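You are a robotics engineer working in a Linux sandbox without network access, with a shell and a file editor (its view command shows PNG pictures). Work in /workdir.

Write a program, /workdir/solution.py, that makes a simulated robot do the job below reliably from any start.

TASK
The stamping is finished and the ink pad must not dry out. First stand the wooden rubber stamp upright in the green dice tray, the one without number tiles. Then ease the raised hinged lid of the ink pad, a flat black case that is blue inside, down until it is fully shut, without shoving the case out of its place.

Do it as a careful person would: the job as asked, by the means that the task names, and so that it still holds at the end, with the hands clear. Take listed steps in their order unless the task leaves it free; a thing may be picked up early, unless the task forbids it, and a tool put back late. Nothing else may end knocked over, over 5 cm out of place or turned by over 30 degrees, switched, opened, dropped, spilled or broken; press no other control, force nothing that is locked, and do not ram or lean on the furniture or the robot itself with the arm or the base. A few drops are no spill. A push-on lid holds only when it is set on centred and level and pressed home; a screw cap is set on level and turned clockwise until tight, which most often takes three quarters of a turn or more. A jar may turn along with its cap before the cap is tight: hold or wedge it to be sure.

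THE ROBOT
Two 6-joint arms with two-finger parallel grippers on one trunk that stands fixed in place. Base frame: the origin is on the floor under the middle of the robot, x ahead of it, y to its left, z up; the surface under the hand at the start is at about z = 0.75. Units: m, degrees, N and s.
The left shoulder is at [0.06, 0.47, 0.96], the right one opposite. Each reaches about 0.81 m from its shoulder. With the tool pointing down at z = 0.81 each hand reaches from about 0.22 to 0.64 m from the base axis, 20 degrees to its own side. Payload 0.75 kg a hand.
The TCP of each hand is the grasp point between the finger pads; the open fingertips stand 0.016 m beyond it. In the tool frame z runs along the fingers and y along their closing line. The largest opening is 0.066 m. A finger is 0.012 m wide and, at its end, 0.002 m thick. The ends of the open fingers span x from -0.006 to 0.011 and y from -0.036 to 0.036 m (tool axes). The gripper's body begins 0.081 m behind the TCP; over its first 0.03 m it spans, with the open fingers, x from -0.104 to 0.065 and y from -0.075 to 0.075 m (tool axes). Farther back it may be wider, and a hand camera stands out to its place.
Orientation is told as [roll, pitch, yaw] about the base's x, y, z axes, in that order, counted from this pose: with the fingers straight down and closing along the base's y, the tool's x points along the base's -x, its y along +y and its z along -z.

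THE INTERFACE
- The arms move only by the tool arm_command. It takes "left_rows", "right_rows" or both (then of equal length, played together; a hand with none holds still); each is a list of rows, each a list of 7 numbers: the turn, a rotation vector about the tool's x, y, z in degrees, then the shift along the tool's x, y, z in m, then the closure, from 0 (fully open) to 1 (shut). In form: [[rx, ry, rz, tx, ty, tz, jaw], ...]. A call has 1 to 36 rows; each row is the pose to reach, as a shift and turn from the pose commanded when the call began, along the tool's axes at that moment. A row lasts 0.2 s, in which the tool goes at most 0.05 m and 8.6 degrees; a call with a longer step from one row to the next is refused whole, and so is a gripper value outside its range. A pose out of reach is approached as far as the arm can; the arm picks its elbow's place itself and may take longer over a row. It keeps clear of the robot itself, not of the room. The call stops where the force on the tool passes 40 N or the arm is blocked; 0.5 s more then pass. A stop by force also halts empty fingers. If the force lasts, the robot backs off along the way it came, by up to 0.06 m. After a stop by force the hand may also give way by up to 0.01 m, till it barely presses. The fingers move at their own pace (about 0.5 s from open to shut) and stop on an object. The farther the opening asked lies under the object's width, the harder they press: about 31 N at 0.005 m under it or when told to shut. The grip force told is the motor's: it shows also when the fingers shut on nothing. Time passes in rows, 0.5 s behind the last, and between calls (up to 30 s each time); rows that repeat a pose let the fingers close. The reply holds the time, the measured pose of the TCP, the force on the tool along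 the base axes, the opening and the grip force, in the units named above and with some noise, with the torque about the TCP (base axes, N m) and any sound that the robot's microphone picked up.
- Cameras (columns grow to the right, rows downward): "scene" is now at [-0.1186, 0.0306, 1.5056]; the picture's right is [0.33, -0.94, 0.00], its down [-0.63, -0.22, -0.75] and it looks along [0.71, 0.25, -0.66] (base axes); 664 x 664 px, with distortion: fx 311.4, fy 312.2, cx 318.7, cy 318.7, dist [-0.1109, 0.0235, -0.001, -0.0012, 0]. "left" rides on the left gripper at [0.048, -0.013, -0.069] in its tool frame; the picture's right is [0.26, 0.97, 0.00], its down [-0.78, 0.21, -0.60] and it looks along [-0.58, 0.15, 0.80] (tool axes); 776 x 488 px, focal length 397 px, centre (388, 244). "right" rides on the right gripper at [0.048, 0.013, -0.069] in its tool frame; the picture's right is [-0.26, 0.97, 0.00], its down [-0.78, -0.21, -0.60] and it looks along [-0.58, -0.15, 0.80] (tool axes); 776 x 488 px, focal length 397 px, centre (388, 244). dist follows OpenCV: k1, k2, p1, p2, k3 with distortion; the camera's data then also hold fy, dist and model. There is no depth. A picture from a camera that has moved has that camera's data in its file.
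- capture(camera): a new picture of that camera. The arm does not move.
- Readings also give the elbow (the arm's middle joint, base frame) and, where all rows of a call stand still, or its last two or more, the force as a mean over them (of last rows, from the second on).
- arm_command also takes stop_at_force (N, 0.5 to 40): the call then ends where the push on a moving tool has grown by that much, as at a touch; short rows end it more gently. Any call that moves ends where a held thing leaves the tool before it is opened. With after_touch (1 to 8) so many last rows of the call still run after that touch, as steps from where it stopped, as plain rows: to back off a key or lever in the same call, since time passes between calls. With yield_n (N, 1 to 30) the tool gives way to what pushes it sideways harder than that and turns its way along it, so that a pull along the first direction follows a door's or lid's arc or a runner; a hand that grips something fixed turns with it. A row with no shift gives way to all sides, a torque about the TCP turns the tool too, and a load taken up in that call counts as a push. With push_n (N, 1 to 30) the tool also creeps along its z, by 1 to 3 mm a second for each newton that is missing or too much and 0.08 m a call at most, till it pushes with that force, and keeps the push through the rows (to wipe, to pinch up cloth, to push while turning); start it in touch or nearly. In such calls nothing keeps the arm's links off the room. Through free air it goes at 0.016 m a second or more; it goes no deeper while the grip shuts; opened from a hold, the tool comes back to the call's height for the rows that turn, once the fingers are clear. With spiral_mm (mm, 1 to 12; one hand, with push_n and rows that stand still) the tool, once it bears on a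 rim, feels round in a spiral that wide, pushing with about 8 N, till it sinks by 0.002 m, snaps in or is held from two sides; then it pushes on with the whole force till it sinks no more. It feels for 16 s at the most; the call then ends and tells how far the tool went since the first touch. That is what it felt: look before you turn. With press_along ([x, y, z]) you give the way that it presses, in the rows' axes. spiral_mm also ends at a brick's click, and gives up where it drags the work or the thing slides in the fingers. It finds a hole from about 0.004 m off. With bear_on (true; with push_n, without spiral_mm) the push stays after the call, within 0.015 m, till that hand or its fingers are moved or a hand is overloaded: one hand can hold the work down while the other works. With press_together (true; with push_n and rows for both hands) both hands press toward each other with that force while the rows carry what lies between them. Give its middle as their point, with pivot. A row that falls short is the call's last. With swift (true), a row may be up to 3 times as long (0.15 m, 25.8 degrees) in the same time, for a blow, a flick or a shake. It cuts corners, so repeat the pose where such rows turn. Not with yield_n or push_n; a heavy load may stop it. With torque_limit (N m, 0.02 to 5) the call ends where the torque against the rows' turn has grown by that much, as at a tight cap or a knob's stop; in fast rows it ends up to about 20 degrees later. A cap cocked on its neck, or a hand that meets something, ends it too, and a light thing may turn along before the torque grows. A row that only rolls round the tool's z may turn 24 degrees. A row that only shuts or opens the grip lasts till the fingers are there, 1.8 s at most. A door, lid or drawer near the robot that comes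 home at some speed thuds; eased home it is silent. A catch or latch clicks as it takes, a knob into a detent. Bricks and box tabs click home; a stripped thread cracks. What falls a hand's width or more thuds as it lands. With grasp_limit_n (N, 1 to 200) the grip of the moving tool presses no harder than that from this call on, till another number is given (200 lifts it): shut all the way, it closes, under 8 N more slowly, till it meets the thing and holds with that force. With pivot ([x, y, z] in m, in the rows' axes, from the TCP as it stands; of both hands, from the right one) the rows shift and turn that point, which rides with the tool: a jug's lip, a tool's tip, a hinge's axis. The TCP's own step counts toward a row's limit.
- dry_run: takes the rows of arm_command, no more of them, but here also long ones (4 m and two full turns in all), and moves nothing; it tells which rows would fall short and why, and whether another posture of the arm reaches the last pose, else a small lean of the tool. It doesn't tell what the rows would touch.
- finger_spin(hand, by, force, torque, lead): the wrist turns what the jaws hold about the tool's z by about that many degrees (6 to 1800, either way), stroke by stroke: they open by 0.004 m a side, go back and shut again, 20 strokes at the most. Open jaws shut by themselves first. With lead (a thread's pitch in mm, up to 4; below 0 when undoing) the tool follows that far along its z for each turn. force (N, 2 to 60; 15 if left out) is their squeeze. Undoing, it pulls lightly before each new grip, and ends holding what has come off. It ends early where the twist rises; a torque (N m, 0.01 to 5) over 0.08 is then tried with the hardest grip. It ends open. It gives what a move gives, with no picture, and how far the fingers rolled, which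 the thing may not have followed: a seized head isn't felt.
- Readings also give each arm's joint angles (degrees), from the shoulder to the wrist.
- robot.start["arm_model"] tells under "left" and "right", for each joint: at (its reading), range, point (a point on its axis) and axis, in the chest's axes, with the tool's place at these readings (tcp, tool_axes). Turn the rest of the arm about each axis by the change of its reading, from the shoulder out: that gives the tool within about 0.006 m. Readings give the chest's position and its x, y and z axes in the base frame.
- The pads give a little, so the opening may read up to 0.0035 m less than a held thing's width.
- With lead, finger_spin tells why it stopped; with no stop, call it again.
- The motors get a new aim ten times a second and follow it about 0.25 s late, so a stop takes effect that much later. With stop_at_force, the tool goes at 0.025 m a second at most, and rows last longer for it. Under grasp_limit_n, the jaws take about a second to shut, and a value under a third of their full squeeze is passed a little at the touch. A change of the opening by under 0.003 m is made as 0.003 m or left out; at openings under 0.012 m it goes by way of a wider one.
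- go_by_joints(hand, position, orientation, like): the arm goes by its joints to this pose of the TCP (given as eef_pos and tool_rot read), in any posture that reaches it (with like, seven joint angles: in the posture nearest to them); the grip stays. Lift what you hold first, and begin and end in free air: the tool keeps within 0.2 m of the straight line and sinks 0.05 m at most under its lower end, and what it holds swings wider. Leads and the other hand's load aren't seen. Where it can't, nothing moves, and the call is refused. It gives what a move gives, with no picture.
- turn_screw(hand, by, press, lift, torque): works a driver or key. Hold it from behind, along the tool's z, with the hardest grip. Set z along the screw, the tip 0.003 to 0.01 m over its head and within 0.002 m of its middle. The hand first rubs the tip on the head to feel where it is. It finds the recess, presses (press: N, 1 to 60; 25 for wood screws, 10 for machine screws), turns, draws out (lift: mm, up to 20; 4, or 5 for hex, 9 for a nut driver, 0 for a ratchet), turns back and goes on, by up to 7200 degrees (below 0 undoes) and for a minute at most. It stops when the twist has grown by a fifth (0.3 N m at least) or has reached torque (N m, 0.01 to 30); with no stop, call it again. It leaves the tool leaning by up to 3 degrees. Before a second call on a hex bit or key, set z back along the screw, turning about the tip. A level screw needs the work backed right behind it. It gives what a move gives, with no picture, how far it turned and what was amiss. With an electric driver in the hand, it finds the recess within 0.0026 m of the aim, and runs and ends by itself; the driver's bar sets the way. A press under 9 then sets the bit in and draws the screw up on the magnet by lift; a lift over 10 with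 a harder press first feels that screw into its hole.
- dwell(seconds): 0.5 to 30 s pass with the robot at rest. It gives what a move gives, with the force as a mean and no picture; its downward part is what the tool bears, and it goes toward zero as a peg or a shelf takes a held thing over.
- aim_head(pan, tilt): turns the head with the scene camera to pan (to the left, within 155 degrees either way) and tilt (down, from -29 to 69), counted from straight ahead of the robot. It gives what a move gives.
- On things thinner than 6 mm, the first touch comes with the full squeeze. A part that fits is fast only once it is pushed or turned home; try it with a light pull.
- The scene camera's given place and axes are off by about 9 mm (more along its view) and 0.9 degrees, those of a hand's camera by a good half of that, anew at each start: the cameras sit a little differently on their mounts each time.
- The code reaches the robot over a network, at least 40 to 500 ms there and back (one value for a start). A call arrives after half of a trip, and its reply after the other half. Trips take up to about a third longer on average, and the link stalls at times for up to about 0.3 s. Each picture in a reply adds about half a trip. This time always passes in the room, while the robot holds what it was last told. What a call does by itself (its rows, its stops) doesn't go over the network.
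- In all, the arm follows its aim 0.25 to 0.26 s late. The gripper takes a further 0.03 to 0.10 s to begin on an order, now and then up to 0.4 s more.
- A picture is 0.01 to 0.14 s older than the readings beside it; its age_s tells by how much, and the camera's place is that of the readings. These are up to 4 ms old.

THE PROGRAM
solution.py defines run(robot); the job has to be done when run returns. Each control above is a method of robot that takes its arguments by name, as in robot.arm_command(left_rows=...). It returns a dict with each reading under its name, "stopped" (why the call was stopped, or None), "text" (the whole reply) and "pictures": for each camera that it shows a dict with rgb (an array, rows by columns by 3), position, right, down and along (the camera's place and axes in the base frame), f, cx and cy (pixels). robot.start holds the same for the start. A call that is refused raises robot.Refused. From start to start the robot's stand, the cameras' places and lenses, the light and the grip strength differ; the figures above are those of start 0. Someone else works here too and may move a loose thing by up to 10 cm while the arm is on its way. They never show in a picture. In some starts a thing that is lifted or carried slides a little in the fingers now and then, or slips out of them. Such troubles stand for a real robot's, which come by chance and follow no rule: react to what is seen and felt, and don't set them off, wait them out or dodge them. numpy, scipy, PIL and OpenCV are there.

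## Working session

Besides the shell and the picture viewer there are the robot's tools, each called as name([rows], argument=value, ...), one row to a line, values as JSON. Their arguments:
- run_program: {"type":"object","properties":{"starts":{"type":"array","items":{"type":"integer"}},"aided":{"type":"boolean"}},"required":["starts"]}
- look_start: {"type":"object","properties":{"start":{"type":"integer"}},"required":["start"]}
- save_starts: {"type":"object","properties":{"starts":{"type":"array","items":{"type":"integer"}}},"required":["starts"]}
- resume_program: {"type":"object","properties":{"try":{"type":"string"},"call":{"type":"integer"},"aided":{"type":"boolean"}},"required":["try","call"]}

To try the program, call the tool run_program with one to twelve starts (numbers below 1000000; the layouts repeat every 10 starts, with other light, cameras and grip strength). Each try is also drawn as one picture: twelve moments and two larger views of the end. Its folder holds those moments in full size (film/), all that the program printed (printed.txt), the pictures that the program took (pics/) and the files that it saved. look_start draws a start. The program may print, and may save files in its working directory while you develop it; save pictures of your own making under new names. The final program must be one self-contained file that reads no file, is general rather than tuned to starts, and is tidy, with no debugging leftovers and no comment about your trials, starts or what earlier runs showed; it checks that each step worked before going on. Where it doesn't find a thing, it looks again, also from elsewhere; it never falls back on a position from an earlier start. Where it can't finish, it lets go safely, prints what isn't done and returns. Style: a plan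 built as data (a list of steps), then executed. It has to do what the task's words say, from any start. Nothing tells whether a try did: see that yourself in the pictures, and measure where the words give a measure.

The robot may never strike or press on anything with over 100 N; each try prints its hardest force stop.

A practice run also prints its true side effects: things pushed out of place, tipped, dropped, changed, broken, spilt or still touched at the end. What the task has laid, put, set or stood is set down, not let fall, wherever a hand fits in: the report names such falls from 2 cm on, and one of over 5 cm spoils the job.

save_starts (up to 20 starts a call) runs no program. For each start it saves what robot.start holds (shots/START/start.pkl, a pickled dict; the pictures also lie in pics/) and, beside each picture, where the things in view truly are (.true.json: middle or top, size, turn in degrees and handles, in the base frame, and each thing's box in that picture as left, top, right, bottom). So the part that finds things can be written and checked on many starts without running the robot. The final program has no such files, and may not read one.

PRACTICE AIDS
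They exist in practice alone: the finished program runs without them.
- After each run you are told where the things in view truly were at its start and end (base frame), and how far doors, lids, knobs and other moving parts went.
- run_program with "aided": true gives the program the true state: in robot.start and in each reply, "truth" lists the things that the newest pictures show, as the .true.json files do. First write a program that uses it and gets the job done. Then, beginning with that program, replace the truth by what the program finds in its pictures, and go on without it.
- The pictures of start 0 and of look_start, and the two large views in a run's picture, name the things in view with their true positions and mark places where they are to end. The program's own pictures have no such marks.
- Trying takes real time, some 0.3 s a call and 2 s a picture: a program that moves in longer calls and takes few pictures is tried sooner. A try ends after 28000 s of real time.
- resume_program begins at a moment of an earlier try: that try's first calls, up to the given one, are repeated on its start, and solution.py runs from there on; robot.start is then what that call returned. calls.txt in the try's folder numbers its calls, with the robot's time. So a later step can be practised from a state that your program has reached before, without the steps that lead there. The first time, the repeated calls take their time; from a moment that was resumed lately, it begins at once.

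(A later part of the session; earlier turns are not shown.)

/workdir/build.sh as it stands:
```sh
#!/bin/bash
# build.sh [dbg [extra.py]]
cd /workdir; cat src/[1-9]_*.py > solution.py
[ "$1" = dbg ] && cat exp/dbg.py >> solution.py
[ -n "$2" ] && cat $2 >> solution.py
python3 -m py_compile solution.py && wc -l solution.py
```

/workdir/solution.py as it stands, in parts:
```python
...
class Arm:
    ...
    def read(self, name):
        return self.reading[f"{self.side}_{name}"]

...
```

run_program(starts=[75,76,77,78,79,80,81,82,83,84], aided=true)

```text
start 75: the program ran to its end; ended at 944 s after 269 calls; force stops 0; side effects: none; picture: runs/051_start75/film.png
truly, at the start (base frame, m): rubber stamp middle [0.32, -0.09, 0.801], turned 0.0 degrees; dice tray top [0.35, 0.12, 0.756], turned -2.0 degrees; ink pad lid middle [0.32, -0.036, 0.792], turned to 111.3 degrees (shut 0.0, open 150.0); dice tray middle [0.35, 0.12, 0.769], turned 0.0 degrees; ink pad middle [0.32, -0.09, 0.756], turned 0.0 degrees; card box right tab middle [0.674, -0.156, 0.76], turned to 80.0 degrees (shut 90.0, open 95.0); dice tower middle [0.33, -0.56, 0.865], turned -90.0 degrees; card box tongue middle [0.694, -0.136, 0.769], turned to -7.0 degrees (shut 0.0, open 95.0); card box flap middle [0.693, -0.135, 0.758], turned to 37.0 degrees (shut 0.0, open 90.0); card box middle [0.724, -0.177, 0.76], turned -144.0 degrees; blue die middle [0.611, 0.127, 0.759], turned -82.0 degrees; blue die middle [0.612, 0.108, 0.759], turned -85.0 degrees; pen cap middle [0.6, 0.224, 0.756], turned 77.0 degrees; folded card leaf middle [0.601, 0.253, 0.764], turned to 0.6 degrees (shut -50.0, open 120.0); folded card middle [0.608, 0.251, 0.75], turned -104.0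 degrees; black sketch pen middle [0.609, 0.281, 0.755], turned 77.0 degrees
truly, at the end (base frame, m): rubber stamp middle [0.385, 0.129, 0.795], turned 9.0 degrees; dice tray top [0.35, 0.12, 0.756], turned -2.0 degrees; ink pad lid middle [0.32, -0.089, 0.764], turned to -0.0 degrees (shut 0.0, open 150.0); ink pad middle [0.32, -0.088, 0.756], turned 0.0 degrees; dice tray middle [0.35, 0.12, 0.769], turned 0.0 degrees; blue die middle [0.612, 0.108, 0.759], turned -85.0 degrees; blue die middle [0.611, 0.127, 0.759], turned -82.0 degrees; card box right tab middle [0.674, -0.156, 0.76], turned to 80.0 degrees (shut 90.0, open 95.0)
truly, parts that move: ink pad lid turns from 0 (shut) to 150 (open) degrees: 111.3 at the start, -0 to 111.4 on the way, -0 at the end; card box right tab turns from 90 (shut) to 95 (open) degrees: 80 at the start, 80 to 80 on the way, 80 at the end; card box tongue turns from 0 (shut) to 95 (open) degrees: -7 at the start, -7 to -7 on the way, -7 at the end; card box flap turns from 0 (shut) to 90 (open) degrees: 37 at the start, 37 to 37 on the way, 37 at the end; folded card leaf turns from -50 (shut) to 120 (open) degrees: 0.6 at the start, 0.6 to 0.6 on the way, 0.6 at the end
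The stamp stands in the tray and the ink pad is shut.

start 76: the program ran to its end; ended at 932 s after 281 calls; force stops 0; side effects: none; picture: runs/051_start76/film.png
truly, at the start (base frame, m): rubber stamp middle [0.37, -0.14, 0.801], turned 0.0 degrees; dice tray top [0.4, 0.07, 0.756], turned -2.0 degrees; ink pad lid middle [0.37, -0.086, 0.792], turned to 111.3 degrees (shut 0.0, open 150.0); dice tray middle [0.4, 0.07, 0.769], turned 0.0 degrees; ink pad middle [0.37, -0.14, 0.756], turned 0.0 degrees; blue die middle [0.661, 0.077, 0.759], turned -83.0 degrees; blue die middle [0.662, 0.058, 0.759], turned -86.0 degrees; pen cap middle [0.65, 0.174, 0.756], turned 77.0 degrees; folded card leaf middle [0.651, 0.203, 0.764], turned to 0.6 degrees (shut -50.0, open 120.0); folded card middle [0.658, 0.201, 0.75], turned -104.0 degrees; black sketch pen middle [0.659, 0.231, 0.755], turned 77.0 degrees; dice tower middle [0.38, -0.61, 0.865], turned -90.0 degrees; playing card middle [0.757, 0.066, 0.771], turned -83.0 degrees; playing card middle [0.756, 0.066, 0.77], turned -83.0 degrees; playing card middle [0.757, 0.066, 0.771], turned -83.0 degrees; playing card middle [0.756, 0.066, 0.766], turned -83.0 degrees
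truly, at the end (base frame, m): rubber stamp middle [0.436, 0.079, 0.795], turned 11.0 degrees; dice tray top [0.4, 0.07, 0.756], turned -2.0 degrees; ink pad lid middle [0.37, -0.139, 0.764], turned to -0.0 degrees (shut 0.0, open 150.0); ink pad middle [0.37, -0.138, 0.756], turned 0.0 degrees; dice tray middle [0.4, 0.07, 0.769], turned 0.0 degrees; blue die middle [0.662, 0.058, 0.759], turned -86.0 degrees; blue die middle [0.661, 0.077, 0.759], turned -83.0 degrees; card box right tab middle [0.724, -0.206, 0.76], turned to 80.0 degrees (shut 90.0, open 95.0)
truly, parts that move: ink pad lid turns from 0 (shut) to 150 (open) degrees: 111.3 at the start, 0 to 111.4 on the way, -0 at the end; folded card leaf turns from -50 (shut) to 120 (open) degrees: 0.6 at the start, 0.6 to 0.6 on the way, 0.6 at the end; card box right tab turns from 90 (shut) to 95 (open) degrees: 80 at the start, 80 to 80 on the way, 80 at the end; card box tongue turns from 0 (shut) to 95 (open) degrees: -7 at the start, -7 to -7 on the way, -7 at the end; card box flap turns from 0 (shut) to 90 (open) degrees: 37 at the start, 37 to 37 on the way, 37 at the end
The stamp stands in the tray and the ink pad is shut.

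start 77: the program ran to its end; ended at 916 s after 275 calls; force stops 0; side effects: none; picture: runs/051_start77/film.png
truly, at the start (base frame, m): rubber stamp middle [0.37, -0.09, 0.801], turned 0.0 degrees; dice tray top [0.4, 0.12, 0.756], turned -2.0 degrees; ink pad lid middle [0.37, -0.036, 0.792], turned to 111.3 degrees (shut 0.0, open 150.0); dice tray middle [0.4, 0.12, 0.769], turned 0.0 degrees; ink pad middle [0.37, -0.09, 0.756], turned 0.0 degrees; dice tower middle [0.38, -0.56, 0.865], turned -90.0 degrees; blue die middle [0.661, 0.127, 0.759], turned -83.0 degrees; blue die middle [0.662, 0.108, 0.759], turned -86.0 degrees; pen cap middle [0.651, 0.224, 0.756], turned 77.0 degrees; folded card leaf middle [0.651, 0.253, 0.764], turned to 0.6 degrees (shut -50.0, open 120.0); card box right tab middle [0.724, -0.156, 0.76], turned to 80.0 degrees (shut 90.0, open 95.0); folded card middle [0.658, 0.251, 0.75], turned -104.0 degrees; black sketch pen middle [0.659, 0.281, 0.755], turned 77.0 degrees; card box tongue middle [0.744, -0.136, 0.769], turned to -7.0 degrees (shut 0.0, open 95.0)
truly, at the end (base frame, m): rubber stamp middle [0.415, 0.119, 0.795], turned 10.0 degrees; dice tray top [0.4, 0.12, 0.756], turned -2.0 degrees; ink pad lid middle [0.37, -0.088, 0.764], turned to -0.0 degrees (shut 0.0, open 150.0); ink pad middle [0.37, -0.088, 0.756], turned 1.0 degrees; dice tray middle [0.4, 0.12, 0.769], turned 0.0 degrees; blue die middle [0.662, 0.108, 0.759], turned -86.0 degrees; blue die middle [0.661, 0.127, 0.759], turned -83.0 degrees; card box right tab middle [0.724, -0.156, 0.76], turned to 80.0 degrees (shut 90.0, open 95.0); card box tongue middle [0.744, -0.136, 0.769], turned to -7.0 degrees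 (shut 0.0, open 95.0); card box flap middle [0.743, -0.135, 0.758], turned to 37.0 degrees (shut 0.0, open 90.0)
truly, parts that move: ink pad lid turns from 0 (shut) to 150 (open) degrees: 111.3 at the start, -0 to 111.4 on the way, -0 at the end; folded card leaf turns from -50 (shut) to 120 (open) degrees: 0.6 at the start, 0.6 to 0.6 on the way, 0.6 at the end; card box right tab turns from 90 (shut) to 95 (open) degrees: 80 at the start, 80 to 80 on the way, 80 at the end; card box tongue turns from 0 (shut) to 95 (open) degrees: -7 at the start, -7 to -7 on the way, -7 at the end; card box flap turns from 0 (shut) to 90 (open) degrees: 37 at the start, 37 to 37 on the way, 37 at the end
The stamp stands in the tray and the ink pad is shut.

start 78: the program ran to its end; ended at 878 s after 297 calls; force stops 0; side effects: none; picture: runs/051_start78/film.png
truly, at the start (base frame, m): rubber stamp middle [0.37, -0.04, 0.801], turned 0.0 degrees; dice tray top [0.4, 0.17, 0.756], turned -2.0 degrees; ink pad lid middle [0.37, 0.014, 0.792], turned to 111.3 degrees (shut 0.0, open 150.0); dice tray middle [0.4, 0.17, 0.769], turned 0.0 degrees; ink pad middle [0.37, -0.04, 0.756], turned 0.0 degrees; blue die middle [0.662, 0.158, 0.759], turned -86.0 degrees; blue die middle [0.661, 0.177, 0.759], turned -83.0 degrees; pen cap middle [0.651, 0.274, 0.756], turned 77.0 degrees; folded card leaf middle [0.651, 0.303, 0.764], turned to 0.6 degrees (shut -50.0, open 120.0)
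truly, at the end (base frame, m): rubber stamp middle [0.376, 0.152, 0.795], turned 7.0 degrees; dice tray top [0.4, 0.17, 0.756], turned -2.0 degrees; ink pad lid middle [0.37, -0.037, 0.764], turned to -0.0 degrees (shut 0.0, open 150.0); ink pad middle [0.37, -0.037, 0.756], turned 1.0 degrees; dice tray middle [0.4, 0.17, 0.769], turned 0.0 degrees; blue die middle [0.662, 0.158, 0.759], turned -86.0 degrees; blue die middle [0.661, 0.177, 0.759], turned -83.0 degrees; card box right tab middle [0.724, -0.106, 0.76], turned to 80.0 degrees (shut 90.0, open 95.0); card box tongue middle [0.744, -0.086, 0.769], turned to -7.0 degrees (shut 0.0, open 95.0); card box flap middle [0.743, -0.085, 0.758], turned to 37.0 degrees (shut 0.0, open 90.0)
truly, parts that move: ink pad lid turns from 0 (shut) to 150 (open) degrees: 111.3 at the start, -0 to 111.4 on the way, -0 at the end; folded card leaf turns from -50 (shut) to 120 (open) degrees: 0.6 at the start, 0.6 to 0.6 on the way, 0.6 at the end; card box right tab turns from 90 (shut) to 95 (open) degrees: 80 at the start, 80 to 80 on the way, 80 at the end; card box tongue turns from 0 (shut) to 95 (open) degrees: -7 at the start, -7 to -7 on the way, -7 at the end; card box flap turns from 0 (shut) to 90 (open) degrees: 37 at the start, 37 to 37 on the way, 37 at the end
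The stamp stands in the tray and the ink pad is shut.

start 79: the program ran to its end; ended at 862 s after 273 calls; force stops 0; side effects: none; picture: runs/051_start79/film.png
truly, at the start (base frame, m): rubber stamp middle [0.32, -0.09, 0.801], turned 0.0 degrees; dice tray top [0.35, 0.12, 0.756], turned -2.0 degrees; ink pad lid middle [0.32, -0.036, 0.792], turned to 111.3 degrees (shut 0.0, open 150.0); dice tray middle [0.35, 0.12, 0.769], turned 0.0 degrees; ink pad middle [0.32, -0.09, 0.756], turned 0.0 degrees; dice tower middle [0.33, -0.56, 0.865], turned -90.0 degrees; blue die middle [0.612, 0.108, 0.759], turned -86.0 degrees; blue die middle [0.611, 0.127, 0.759], turned -83.0 degrees; pen cap middle [0.601, 0.224, 0.756], turned 77.0 degrees; folded card leaf middle [0.601, 0.253, 0.764], turned to 0.6 degrees (shut -50.0, open 120.0); card box right tab middle [0.674, -0.156, 0.76], turned to 80.0 degrees (shut 90.0, open 95.0); folded card middle [0.608, 0.251, 0.75], turned -104.0 degrees; card box tongue middle [0.694, -0.136, 0.769], turned to -7.0 degrees (shut 0.0, open 95.0); card box flap middle [0.693, -0.135, 0.758], turned to 37.0 degrees (shut 0.0, open 90.0); black sketch pen middle [0.609, 0.281, 0.755], turned 77.0 degrees
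truly, at the end (base frame, m): rubber stamp middle [0.386, 0.137, 0.795], turned 9.0 degrees; dice tray top [0.35, 0.12, 0.756], turned -2.0 degrees; ink pad lid middle [0.32, -0.088, 0.764], turned to -0.0 degrees (shut 0.0, open 150.0); ink pad middle [0.32, -0.088, 0.756], turned 0.0 degrees; dice tray middle [0.35, 0.12, 0.769], turned 0.0 degrees; blue die middle [0.612, 0.108, 0.759], turned -86.0 degrees; blue die middle [0.611, 0.127, 0.759], turned -83.0 degrees; card box right tab middle [0.674, -0.156, 0.76], turned to 80.0 degrees (shut 90.0, open 95.0); card box tongue middle [0.694, -0.136, 0.769], turned to -7.0 degrees (shut 0.0, open 95.0); card box flap middle [0.693, -0.135, 0.758], turned to 37.0 degrees (shut 0.0, open 90.0)
truly, parts that move: ink pad lid turns from 0 (shut) to 150 (open) degrees: 111.3 at the start, -0 to 111.3 on the way, -0 at the end; folded card leaf turns from -50 (shut) to 120 (open) degrees: 0.6 at the start, 0.6 to 0.6 on the way, 0.6 at the end; card box right tab turns from 90 (shut) to 95 (open) degrees: 80 at the start, 80 to 80 on the way, 80 at the end; card box tongue turns from 0 (shut) to 95 (open) degrees: -7 at the start, -7 to -7 on the way, -7 at the end; card box flap turns from 0 (shut) to 90 (open) degrees: 37 at the start, 37 to 37 on the way, 37 at the end
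The stamp stands in the tray and the ink pad is shut.

start 80: the program ran to its end; ended at 945 s after 299 calls; force stops 0; side effects: none; picture: runs/051_start80/film.png
truly, at the start (base frame, m): rubber stamp middle [0.37, -0.04, 0.801], turned 0.0 degrees; dice tray top [0.4, 0.17, 0.756], turned -2.0 degrees; ink pad lid middle [0.37, 0.014, 0.792], turned to 111.3 degrees (shut 0.0, open 150.0); ink pad middle [0.37, -0.04, 0.756], turned 0.0 degrees; dice tray middle [0.4, 0.17, 0.769], turned 0.0 degrees; dice tower middle [0.38, -0.51, 0.865], turned -90.0 degrees; card box right tab middle [0.724, -0.106, 0.76], turned to 80.0 degrees (shut 90.0, open 95.0); card box tongue middle [0.744, -0.086, 0.769], turned to -7.0 degrees (shut 0.0, open 95.0); card box flap middle [0.743, -0.085, 0.758], turned to 37.0 degrees (shut 0.0, open 90.0); card box middle [0.774, -0.127, 0.76], turned -144.0 degrees; blue die middle [0.661, 0.177, 0.759], turned -82.0 degrees; blue die middle [0.662, 0.158, 0.759], turned -85.0 degrees
truly, at the end (base frame, m): rubber stamp middle [0.365, 0.156, 0.795], turned 7.0 degrees; dice tray top [0.4, 0.17, 0.756], turned -2.0 degrees; ink pad lid middle [0.37, -0.039, 0.764], turned to -0.0 degrees (shut 0.0, open 150.0); ink pad middle [0.37, -0.038, 0.756], turned 0.0 degrees; dice tray middle [0.4, 0.17, 0.769], turned 0.0 degrees; blue die middle [0.662, 0.158, 0.759], turned -85.0 degrees; blue die middle [0.661, 0.177, 0.759], turned -82.0 degrees; card box right tab middle [0.724, -0.106, 0.76], turned to 80.0 degrees (shut 90.0, open 95.0); card box tongue middle [0.744, -0.086, 0.769], turned to -7.0 degrees (shut 0.0, open 95.0); card box flap middle [0.743, -0.085, 0.758], turned to 37.0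 degrees (shut 0.0, open 90.0)
truly, parts that move: ink pad lid turns from 0 (shut) to 150 (open) degrees: 111.3 at the start, -0 to 111.4 on the way, -0 at the end; card box right tab turns from 90 (shut) to 95 (open) degrees: 80 at the start, 80 to 80 on the way, 80 at the end; card box tongue turns from 0 (shut) to 95 (open) degrees: -7 at the start, -7 to -7 on the way, -7 at the end; card box flap turns from 0 (shut) to 90 (open) degrees: 37 at the start, 37 to 37 on the way, 37 at the end; folded card leaf turns from -50 (shut) to 120 (open) degrees: 0.6 at the start, 0.6 to 0.6 on the way, 0.6 at the end
The stamp stands in the tray and the ink pad is shut.

start 81: the program ran to its end; ended at 971 s after 291 calls; force stops 0; side effects: none; picture: runs/051_start81/film.png
truly, at the start (base frame, m): rubber stamp middle [0.32, -0.09, 0.801], turned 0.0 degrees; dice tray top [0.35, 0.12, 0.756], turned -2.0 degrees; ink pad lid middle [0.32, -0.036, 0.792], turned to 111.3 degrees (shut 0.0, open 150.0); ink pad middle [0.32, -0.09, 0.756], turned 0.0 degrees; dice tray middle [0.35, 0.12, 0.769], turned 0.0 degrees; dice tower middle [0.33, -0.56, 0.865], turned -90.0 degrees; card box right tab middle [0.674, -0.156, 0.76], turned to 80.0 degrees (shut 90.0, open 95.0); blue die middle [0.611, 0.127, 0.759], turned -83.0 degrees; blue die middle [0.612, 0.108, 0.759], turned -86.0 degrees; pen cap middle [0.601, 0.224, 0.756], turned 77.0 degrees; card box tongue middle [0.694, -0.136, 0.769], turned to -7.0 degrees (shut 0.0, open 95.0); folded card leaf middle [0.601, 0.253, 0.764], turned to 0.6 degrees (shut -50.0, open 120.0); card box flap middle [0.693, -0.135, 0.758], turned to 37.0 degrees (shut 0.0, open 90.0); folded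 card middle [0.608, 0.251, 0.75], turned -104.0 degrees; black sketch pen middle [0.609, 0.281, 0.755], turned 77.0 degrees; card box middle [0.724, -0.177, 0.76], turned -144.0 degrees
truly, at the end (base frame, m): rubber stamp middle [0.376, 0.134, 0.795], turned 8.0 degrees; dice tray top [0.35, 0.12, 0.756], turned -2.0 degrees; ink pad lid middle [0.32, -0.088, 0.764], turned to -0.0 degrees (shut 0.0, open 150.0); ink pad middle [0.32, -0.088, 0.756], turned 0.0 degrees; dice tray middle [0.35, 0.12, 0.769], turned 0.0 degrees; blue die middle [0.612, 0.108, 0.759], turned -86.0 degrees; blue die middle [0.611, 0.127, 0.759], turned -83.0 degrees; card box right tab middle [0.674, -0.156, 0.76], turned to 80.0 degrees (shut 90.0, open 95.0); card box tongue middle [0.694, -0.136, 0.769], turned to -7.0 degrees (shut 0.0, open 95.0); card box flap middle [0.693, -0.135, 0.758], turned to 37.0 degrees (shut 0.0, open 90.0); pen cap middle [0.601, 0.224, 0.756], turned 77.0 degrees
truly, parts that move: ink pad lid turns from 0 (shut) to 150 (open) degrees: 111.3 at the start, 0 to 111.3 on the way, -0 at the end; card box right tab turns from 90 (shut) to 95 (open) degrees: 80 at the start, 80 to 80 on the way, 80 at the end; card box tongue turns from 0 (shut) to 95 (open) degrees: -7 at the start, -7 to -7 on the way, -7 at the end; folded card leaf turns from -50 (shut) to 120 (open) degrees: 0.6 at the start, 0.6 to 0.6 on the way, 0.6 at the end; card box flap turns from 0 (shut) to 90 (open) degrees: 37 at the start, 37 to 37 on the way, 37 at the end
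The stamp stands in the tray and the ink pad is shut.

start 82: the program ran to its end; ended at 908 s after 273 calls; force stops 0; side effects: none; picture: runs/051_start82/film.png
truly, at the start (base frame, m): rubber stamp middle [0.37, -0.14, 0.801], turned 0.0 degrees; dice tray top [0.4, 0.07, 0.756], turned -2.0 degrees; ink pad lid middle [0.37, -0.086, 0.792], turned to 111.3 degrees (shut 0.0, open 150.0); dice tray middle [0.4, 0.07, 0.769], turned 0.0 degrees; ink pad middle [0.37, -0.14, 0.756], turned 0.0 degrees; blue die middle [0.661, 0.077, 0.759], turned -82.0 degrees; dice tower middle [0.38, -0.61, 0.865], turned -90.0 degrees; pen cap middle [0.65, 0.174, 0.756], turned 77.0 degrees; blue die middle [0.662, 0.058, 0.759], turned -85.0 degrees; folded card leaf middle [0.651, 0.203, 0.764], turned to 0.6 degrees (shut -50.0, open 120.0); folded card middle [0.658, 0.201, 0.75], turned -104.0 degrees; black sketch pen middle [0.659, 0.231, 0.755], turned 77.0 degrees; playing card middle [0.757, 0.066, 0.771], turned -83.0 degrees; playing card middle [0.756, 0.066, 0.77], turned -83.0 degrees; playing card middle [0.757, 0.066, 0.771], turned -83.0 degrees; playing card middle [0.756, 0.066, 0.769], turned -83.0 degrees
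truly, at the end (base frame, m): rubber stamp middle [0.425, 0.093, 0.795], turned 11.0 degrees; dice tray top [0.4, 0.07, 0.756], turned -2.0 degrees; ink pad lid middle [0.37, -0.139, 0.764], turned to -0.0 degrees (shut 0.0, open 150.0); ink pad middle [0.37, -0.138, 0.756], turned 0.0 degrees; dice tray middle [0.4, 0.07, 0.769], turned 0.0 degrees; blue die middle [0.662, 0.058, 0.759], turned -85.0 degrees; blue die middle [0.661, 0.077, 0.759], turned -82.0 degrees; card box right tab middle [0.724, -0.206, 0.76], turned to 80.0 degrees (shut 90.0, open 95.0); card box tongue middle [0.744, -0.186, 0.769], turned to -7.0 degrees (shut 0.0, open 95.0); card box flap middle [0.743, -0.185, 0.758], turned to 37.0 degrees (shut 0.0, open 90.0)
truly, parts that move: ink pad lid turns from 0 (shut) to 150 (open) degrees: 111.3 at the start, -0 to 111.4 on the way, -0 at the end; folded card leaf turns from -50 (shut) to 120 (open) degrees: 0.6 at the start, 0.6 to 0.6 on the way, 0.6 at the end; card box right tab turns from 90 (shut) to 95 (open) degrees: 80 at the start, 80 to 80 on the way, 80 at the end; card box tongue turns from 0 (shut) to 95 (open) degrees: -7 at the start, -7 to -7 on the way, -7 at the end; card box flap turns from 0 (shut) to 90 (open) degrees: 37 at the start, 37 to 37 on the way, 37 at the end
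The stamp stands in the tray and the ink pad is shut.

start 83: the program ran to its end; ended at 1010 s after 286 calls; force stops 0; side effects: none; picture: runs/051_start83/film.png
truly, at the start (base frame, m): rubber stamp middle [0.37, -0.09, 0.801], turned 0.0 degrees; dice tray top [0.4, 0.12, 0.756], turned -2.0 degrees; ink pad lid middle [0.37, -0.036, 0.792], turned to 111.3 degrees (shut 0.0, open 150.0); ink pad middle [0.37, -0.09, 0.756], turned 0.0 degrees; dice tray middle [0.4, 0.12, 0.769], turned 0.0 degrees; dice tower middle [0.38, -0.56, 0.865], turned -90.0 degrees
truly, at the end (base frame, m): rubber stamp middle [0.411, 0.122, 0.795], turned 9.0 degrees; dice tray top [0.4, 0.12, 0.756], turned -2.0 degrees; ink pad lid middle [0.37, -0.089, 0.764], turned to -0.0 degrees (shut 0.0, open 150.0); ink pad middle [0.37, -0.089, 0.756], turned 0.0 degrees; dice tray middle [0.4, 0.12, 0.769], turned 0.0 degrees; blue die middle [0.662, 0.108, 0.759], turned -86.0 degrees; blue die middle [0.661, 0.127, 0.759], turned -83.0 degrees; card box right tab middle [0.724, -0.156, 0.76], turned to 80.0 degrees (shut 90.0, open 95.0); card box tongue middle [0.744, -0.136, 0.769], turned to -7.0 degrees (shut 0.0, open 95.0); card box flap middle [0.743, -0.135, 0.758], turned to 37.0 degrees (shut 0.0, open 90.0)
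truly, parts that move: ink pad lid turns from 0 (shut) to 150 (open) degrees: 111.3 at the start, -0 to 111.4 on the way, -0 at the end; card box right tab turns from 90 (shut) to 95 (open) degrees: 80 at the start, 80 to 80 on the way, 80 at the end; card box tongue turns from 0 (shut) to 95 (open) degrees: -7 at the start, -7 to -7 on the way, -7 at the end; card box flap turns from 0 (shut) to 90 (open) degrees: 37 at the start, 37 to 37 on the way, 37 at the end; folded card leaf turns from -50 (shut) to 120 (open) degrees: 0.6 at the start, 0.6 to 0.6 on the way, 0.6 at the end
The stamp stands in the tray and the ink pad is shut.

start 84: the program ran to its end; ended at 904 s after 274 calls; force stops 0; side effects: none; picture: runs/051_start84/film.png
truly, at the start (base frame, m): rubber stamp middle [0.37, -0.04, 0.801], turned 0.0 degrees; dice tray top [0.4, 0.17, 0.756], turned -2.0 degrees; ink pad lid middle [0.37, 0.014, 0.792], turned to 111.3 degrees (shut 0.0, open 150.0); dice tray middle [0.4, 0.17, 0.769], turned 0.0 degrees; ink pad middle [0.37, -0.04, 0.756], turned 0.0 degrees; dice tower middle [0.38, -0.51, 0.865], turned -90.0 degrees; blue die middle [0.661, 0.177, 0.759], turned -83.0 degrees; pen cap middle [0.651, 0.274, 0.756], turned 77.0 degrees; folded card leaf middle [0.651, 0.303, 0.764], turned to 0.6 degrees (shut -50.0, open 120.0); blue die middle [0.662, 0.158, 0.759], turned -86.0 degrees; card box right tab middle [0.724, -0.106, 0.76], turned to 80.0 degrees (shut 90.0, open 95.0); black sketch pen middle [0.659, 0.331, 0.755], turned 77.0 degrees; card box tongue middle [0.744, -0.086, 0.769], turned to -7.0 degrees (shut 0.0, open 95.0); card box flap middle [0.743, -0.085, 0.758], turned to 37.0 degrees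 (shut 0.0, open 90.0)
truly, at the end (base frame, m): rubber stamp middle [0.364, 0.156, 0.795], turned 6.0 degrees; dice tray top [0.4, 0.17, 0.756], turned -2.0 degrees; ink pad lid middle [0.37, -0.039, 0.764], turned to -0.0 degrees (shut 0.0, open 150.0); ink pad middle [0.37, -0.039, 0.756], turned 0.0 degrees; dice tray middle [0.4, 0.17, 0.769], turned 0.0 degrees; blue die middle [0.662, 0.158, 0.759], turned -86.0 degrees; blue die middle [0.661, 0.177, 0.759], turned -83.0 degrees; card box right tab middle [0.724, -0.106, 0.76], turned to 80.0 degrees (shut 90.0, open 95.0); card box tongue middle [0.744, -0.086, 0.769], turned to -7.0 degrees (shut 0.0, open 95.0); card box flap middle [0.743, -0.085, 0.758], turned to 37.0 degrees (shut 0.0, open 90.0)
truly, parts that move: ink pad lid turns from 0 (shut) to 150 (open) degrees: 111.3 at the start, -0 to 111.4 on the way, -0 at the end; folded card leaf turns from -50 (shut) to 120 (open) degrees: 0.6 at the start, 0.6 to 0.6 on the way, 0.6 at the end; card box right tab turns from 90 (shut) to 95 (open) degrees: 80 at the start, 80 to 80 on the way, 80 at the end; card box tongue turns from 0 (shut) to 95 (open) degrees: -7 at the start, -7 to -7 on the way, -7 at the end; card box flap turns from 0 (shut) to 90 (open) degrees: 37 at the start, 37 to 37 on the way, 37 at the end
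The stamp stands in the tray and the ink pad is shut.
```

```bash
cd /workdir; python3 a47.py $(for s in 75 76 77 78 79 80 81 82 83 84; do echo 051_start$s; done)
```

```text
051_start75 fit/true 20.0/20.5 16.9/17.3 11.8/10.5 3.2/2.8 | u0 77.9 w0 5.9 | cross stage 0 t 13 speed 0.080 u 78.6 w 4.4 | shove 2+0+0 
051_start76 fit/true 26.0/26.2 18.7/19.3 10.2/11.0 4.5/5.5 | u0 73.4 w0 3.5 | cross stage 0 t 47 speed 0.038 u 75.1 w -0.2 | shove 1+1+0 
051_start77 fit/true 26.3/26.9 16.8/17.0 10.6/10.4 3.9/4.9 | u0 73.1 w0 4.4 | cross stage 0 t 26 speed 0.089 u 74.4 w 0.8 | shove 2+0+0 
051_start78 fit/true 25.2/26.3 20.5/21.8 11.2/12.3 1.8/3.1 | u0 75.7 w0 2.6 | cross stage 1 t 22 speed 0.013 u 74.3 w 0.1 | shove 1+2+0 
051_start79 fit/true 23.7/24.7 17.3/18.4 9.7/10.7 2.9/4.4 | u0 74.5 w0 3.4 | cross stage 0 t 28 speed 0.055 u 75.8 w 1.1 | shove 2+0+0 
051_start80 fit/true 25.7/26.0 21.5/22.2 10.1/11.4 3.0/4.1 | u0 77.6 w0 5.7 | cross stage 0 t 97 speed 0.012 u 78.4 w 2.8 | shove 1+1+0 
051_start81 fit/true 23.7/24.7 18.1/19.3 11.9/12.8F 1.1/3.6 | u0 78.3 w0 5.0 | cross stage 0 t 94 speed 0.012 u 78.5 w 2.0 | shove 2+0+0 
051_start82 fit/true 26.1/27.1 16.6/17.3 10.2/11.1 3.5/4.2 | u0 74.7 w0 3.0 | cross stage 0 t 44 speed 0.034 u 75.2 w 0.4 | shove 1+0+1 
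051_start83 fit/true 23.9/24.9 17.4/18.2 9.3/10.0 4.1/5.5 | u0 73.8 w0 3.7 | cross stage 0 t 35 speed 0.049 u 75.4 w 0.4 | shove 1+0+0 
051_start84 fit/true 25.9/26.7 19.5/20.4 10.0/10.9 5.1/5.6 | u0 73.7 w0 4.0 | cross stage 0 t 36 speed 0.048 u 74.8 w -0.1 | shove 1+0+0 
```

```bash
cd /workdir; cp -r src src_F; ./build.sh; python3 -m pyflakes solution.py 2>&1 | head; awk 'length>120' solution.py | wc -l; python3 - <<'E'
import ast,re,collections
s=open('solution.py').read(); t=ast.parse(s)
names=set()
for n in ast.walk(t):
    if isinstance(n,(ast.FunctionDef,ast.ClassDef)): names.add(n.name)
    if isinstance(n,ast.Name) and isinstance(n.ctx,ast.Store): names.add(n.id)
    if isinstance(n,ast.Attribute) and isinstance(n.ctx,ast.Store): names.add(n.attr)
    if isinstance(n,ast.alias): names.add(n.asname or n.name)
print([n for n in names if len(re.findall(r'\b'+re.escape(n)+r'\b',s))<2])
print(re.findall(r'truth|open\(|pickle|import os|dbg',s))
E
grep -n '#' solution.py | grep -v -- '-----' | cut -c1-170
```

```text
1025 solution.py
python3.13: No module named pyflakes
0
['__matmul__', 'run']
[]
120:WIDEST = 0.066  # the gripper's opening
122:# The ink pad's axes: from the middle of the blue face, x along the hinge, y toward it, z up.
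127:LID = rounded_box((-0.055, 0.055), (-0.0724, 0.001), (0.0009, 0.008), 0.0015)  # from the hinge, when shut
130:# The stamp's axes: from the middle of its knob, x along its block, z away from its foot.
137:# The tray's axes: from the middle of its green floor, x along its longer side, z up.
183:COLOURS = {  # each from the logarithms of red, green and blue to a likeness between 0 and 1
334:    support: float  # the share of the visible outline that lies on an edge
335:    count: int  # how many points of the outline lie on an edge
430:WRIST = np.array([0, 0, -0.2])  # in the tool's axes
431:EASY_REACH, FULL_REACH = 0.575, 0.596  # from the shoulder to the wrist
435:PLAY = np.array([0.12, 1.0, 0, 0.3, 0, 0.2, 0])  # about how far each joint's command leads before friction yields
436:LEARNING = np.array([0.6, 1.0, 0, 0.6, 0.4, 0.5, 0.4])  # how much of a joint's newly seen lead is believed
452:        self.leads = {1: PLAY, -1: -PLAY}  # by the way that a joint turns
597:CLEAR_HEIGHT = TABLE + 0.16  # the TCP passes over the stamp, the lid and the tray at this height
599:APPROACH = unit(np.array([-0.4, 0, 0.92]))  # in the tool's axes; keeps the stamp in the camera's view
601:FINGERTIP = np.array([0.004, 0, 0.019])  # as far as a fingertip bears
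603:SHUT = 10.0  # a lid that seems lower than this cannot stay up by itself
605:TAB_ANGLE = 3.5  # how far the tab's end stands above the lid's plane, seen from the hinge
606:PER_DEGREE = np.array([0, -0.0002, -0.0008])  # the finger's way, in the pad's axes, that lowers a nearly shut lid
607:OVERRUN = 1.9  # the finger is led so many degrees past the shut lid, so that it has almost stopped at the landing
624:        self.held = None  # the stamp's pose in the tool's axes
625:        self.head_error = np.zeros(3)  # what the head camera's places lack
668:        self.arm = self.arms["right" if self.pad.axes[1, 1] > 0 else "left"]  # the side that the lid faces
863:        if self.pad.axes[0, 0] < 0:  # keep the camera on the robot's side
865:        attitudes = [axes @ turn(-lean * Y) for lean in range(0, 30, 3)]  # leaning along the hinge gives more reach
913:        for gap in (0.022, 0.026, 0.030, 0.034):  # so that the upper finger ends above the shut lid
922:        arm.creep(self.at_lid(7, 0.007, aside).place - sag)  # between the case's front edge and the tab's end
968:    action: object  # raises Trouble where its own check fails
969:    back_to: str = ""  # the step to go on from after trouble; by default this one
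970:    unless: object = bool  # tells when the step is not needed; by default it always is
```

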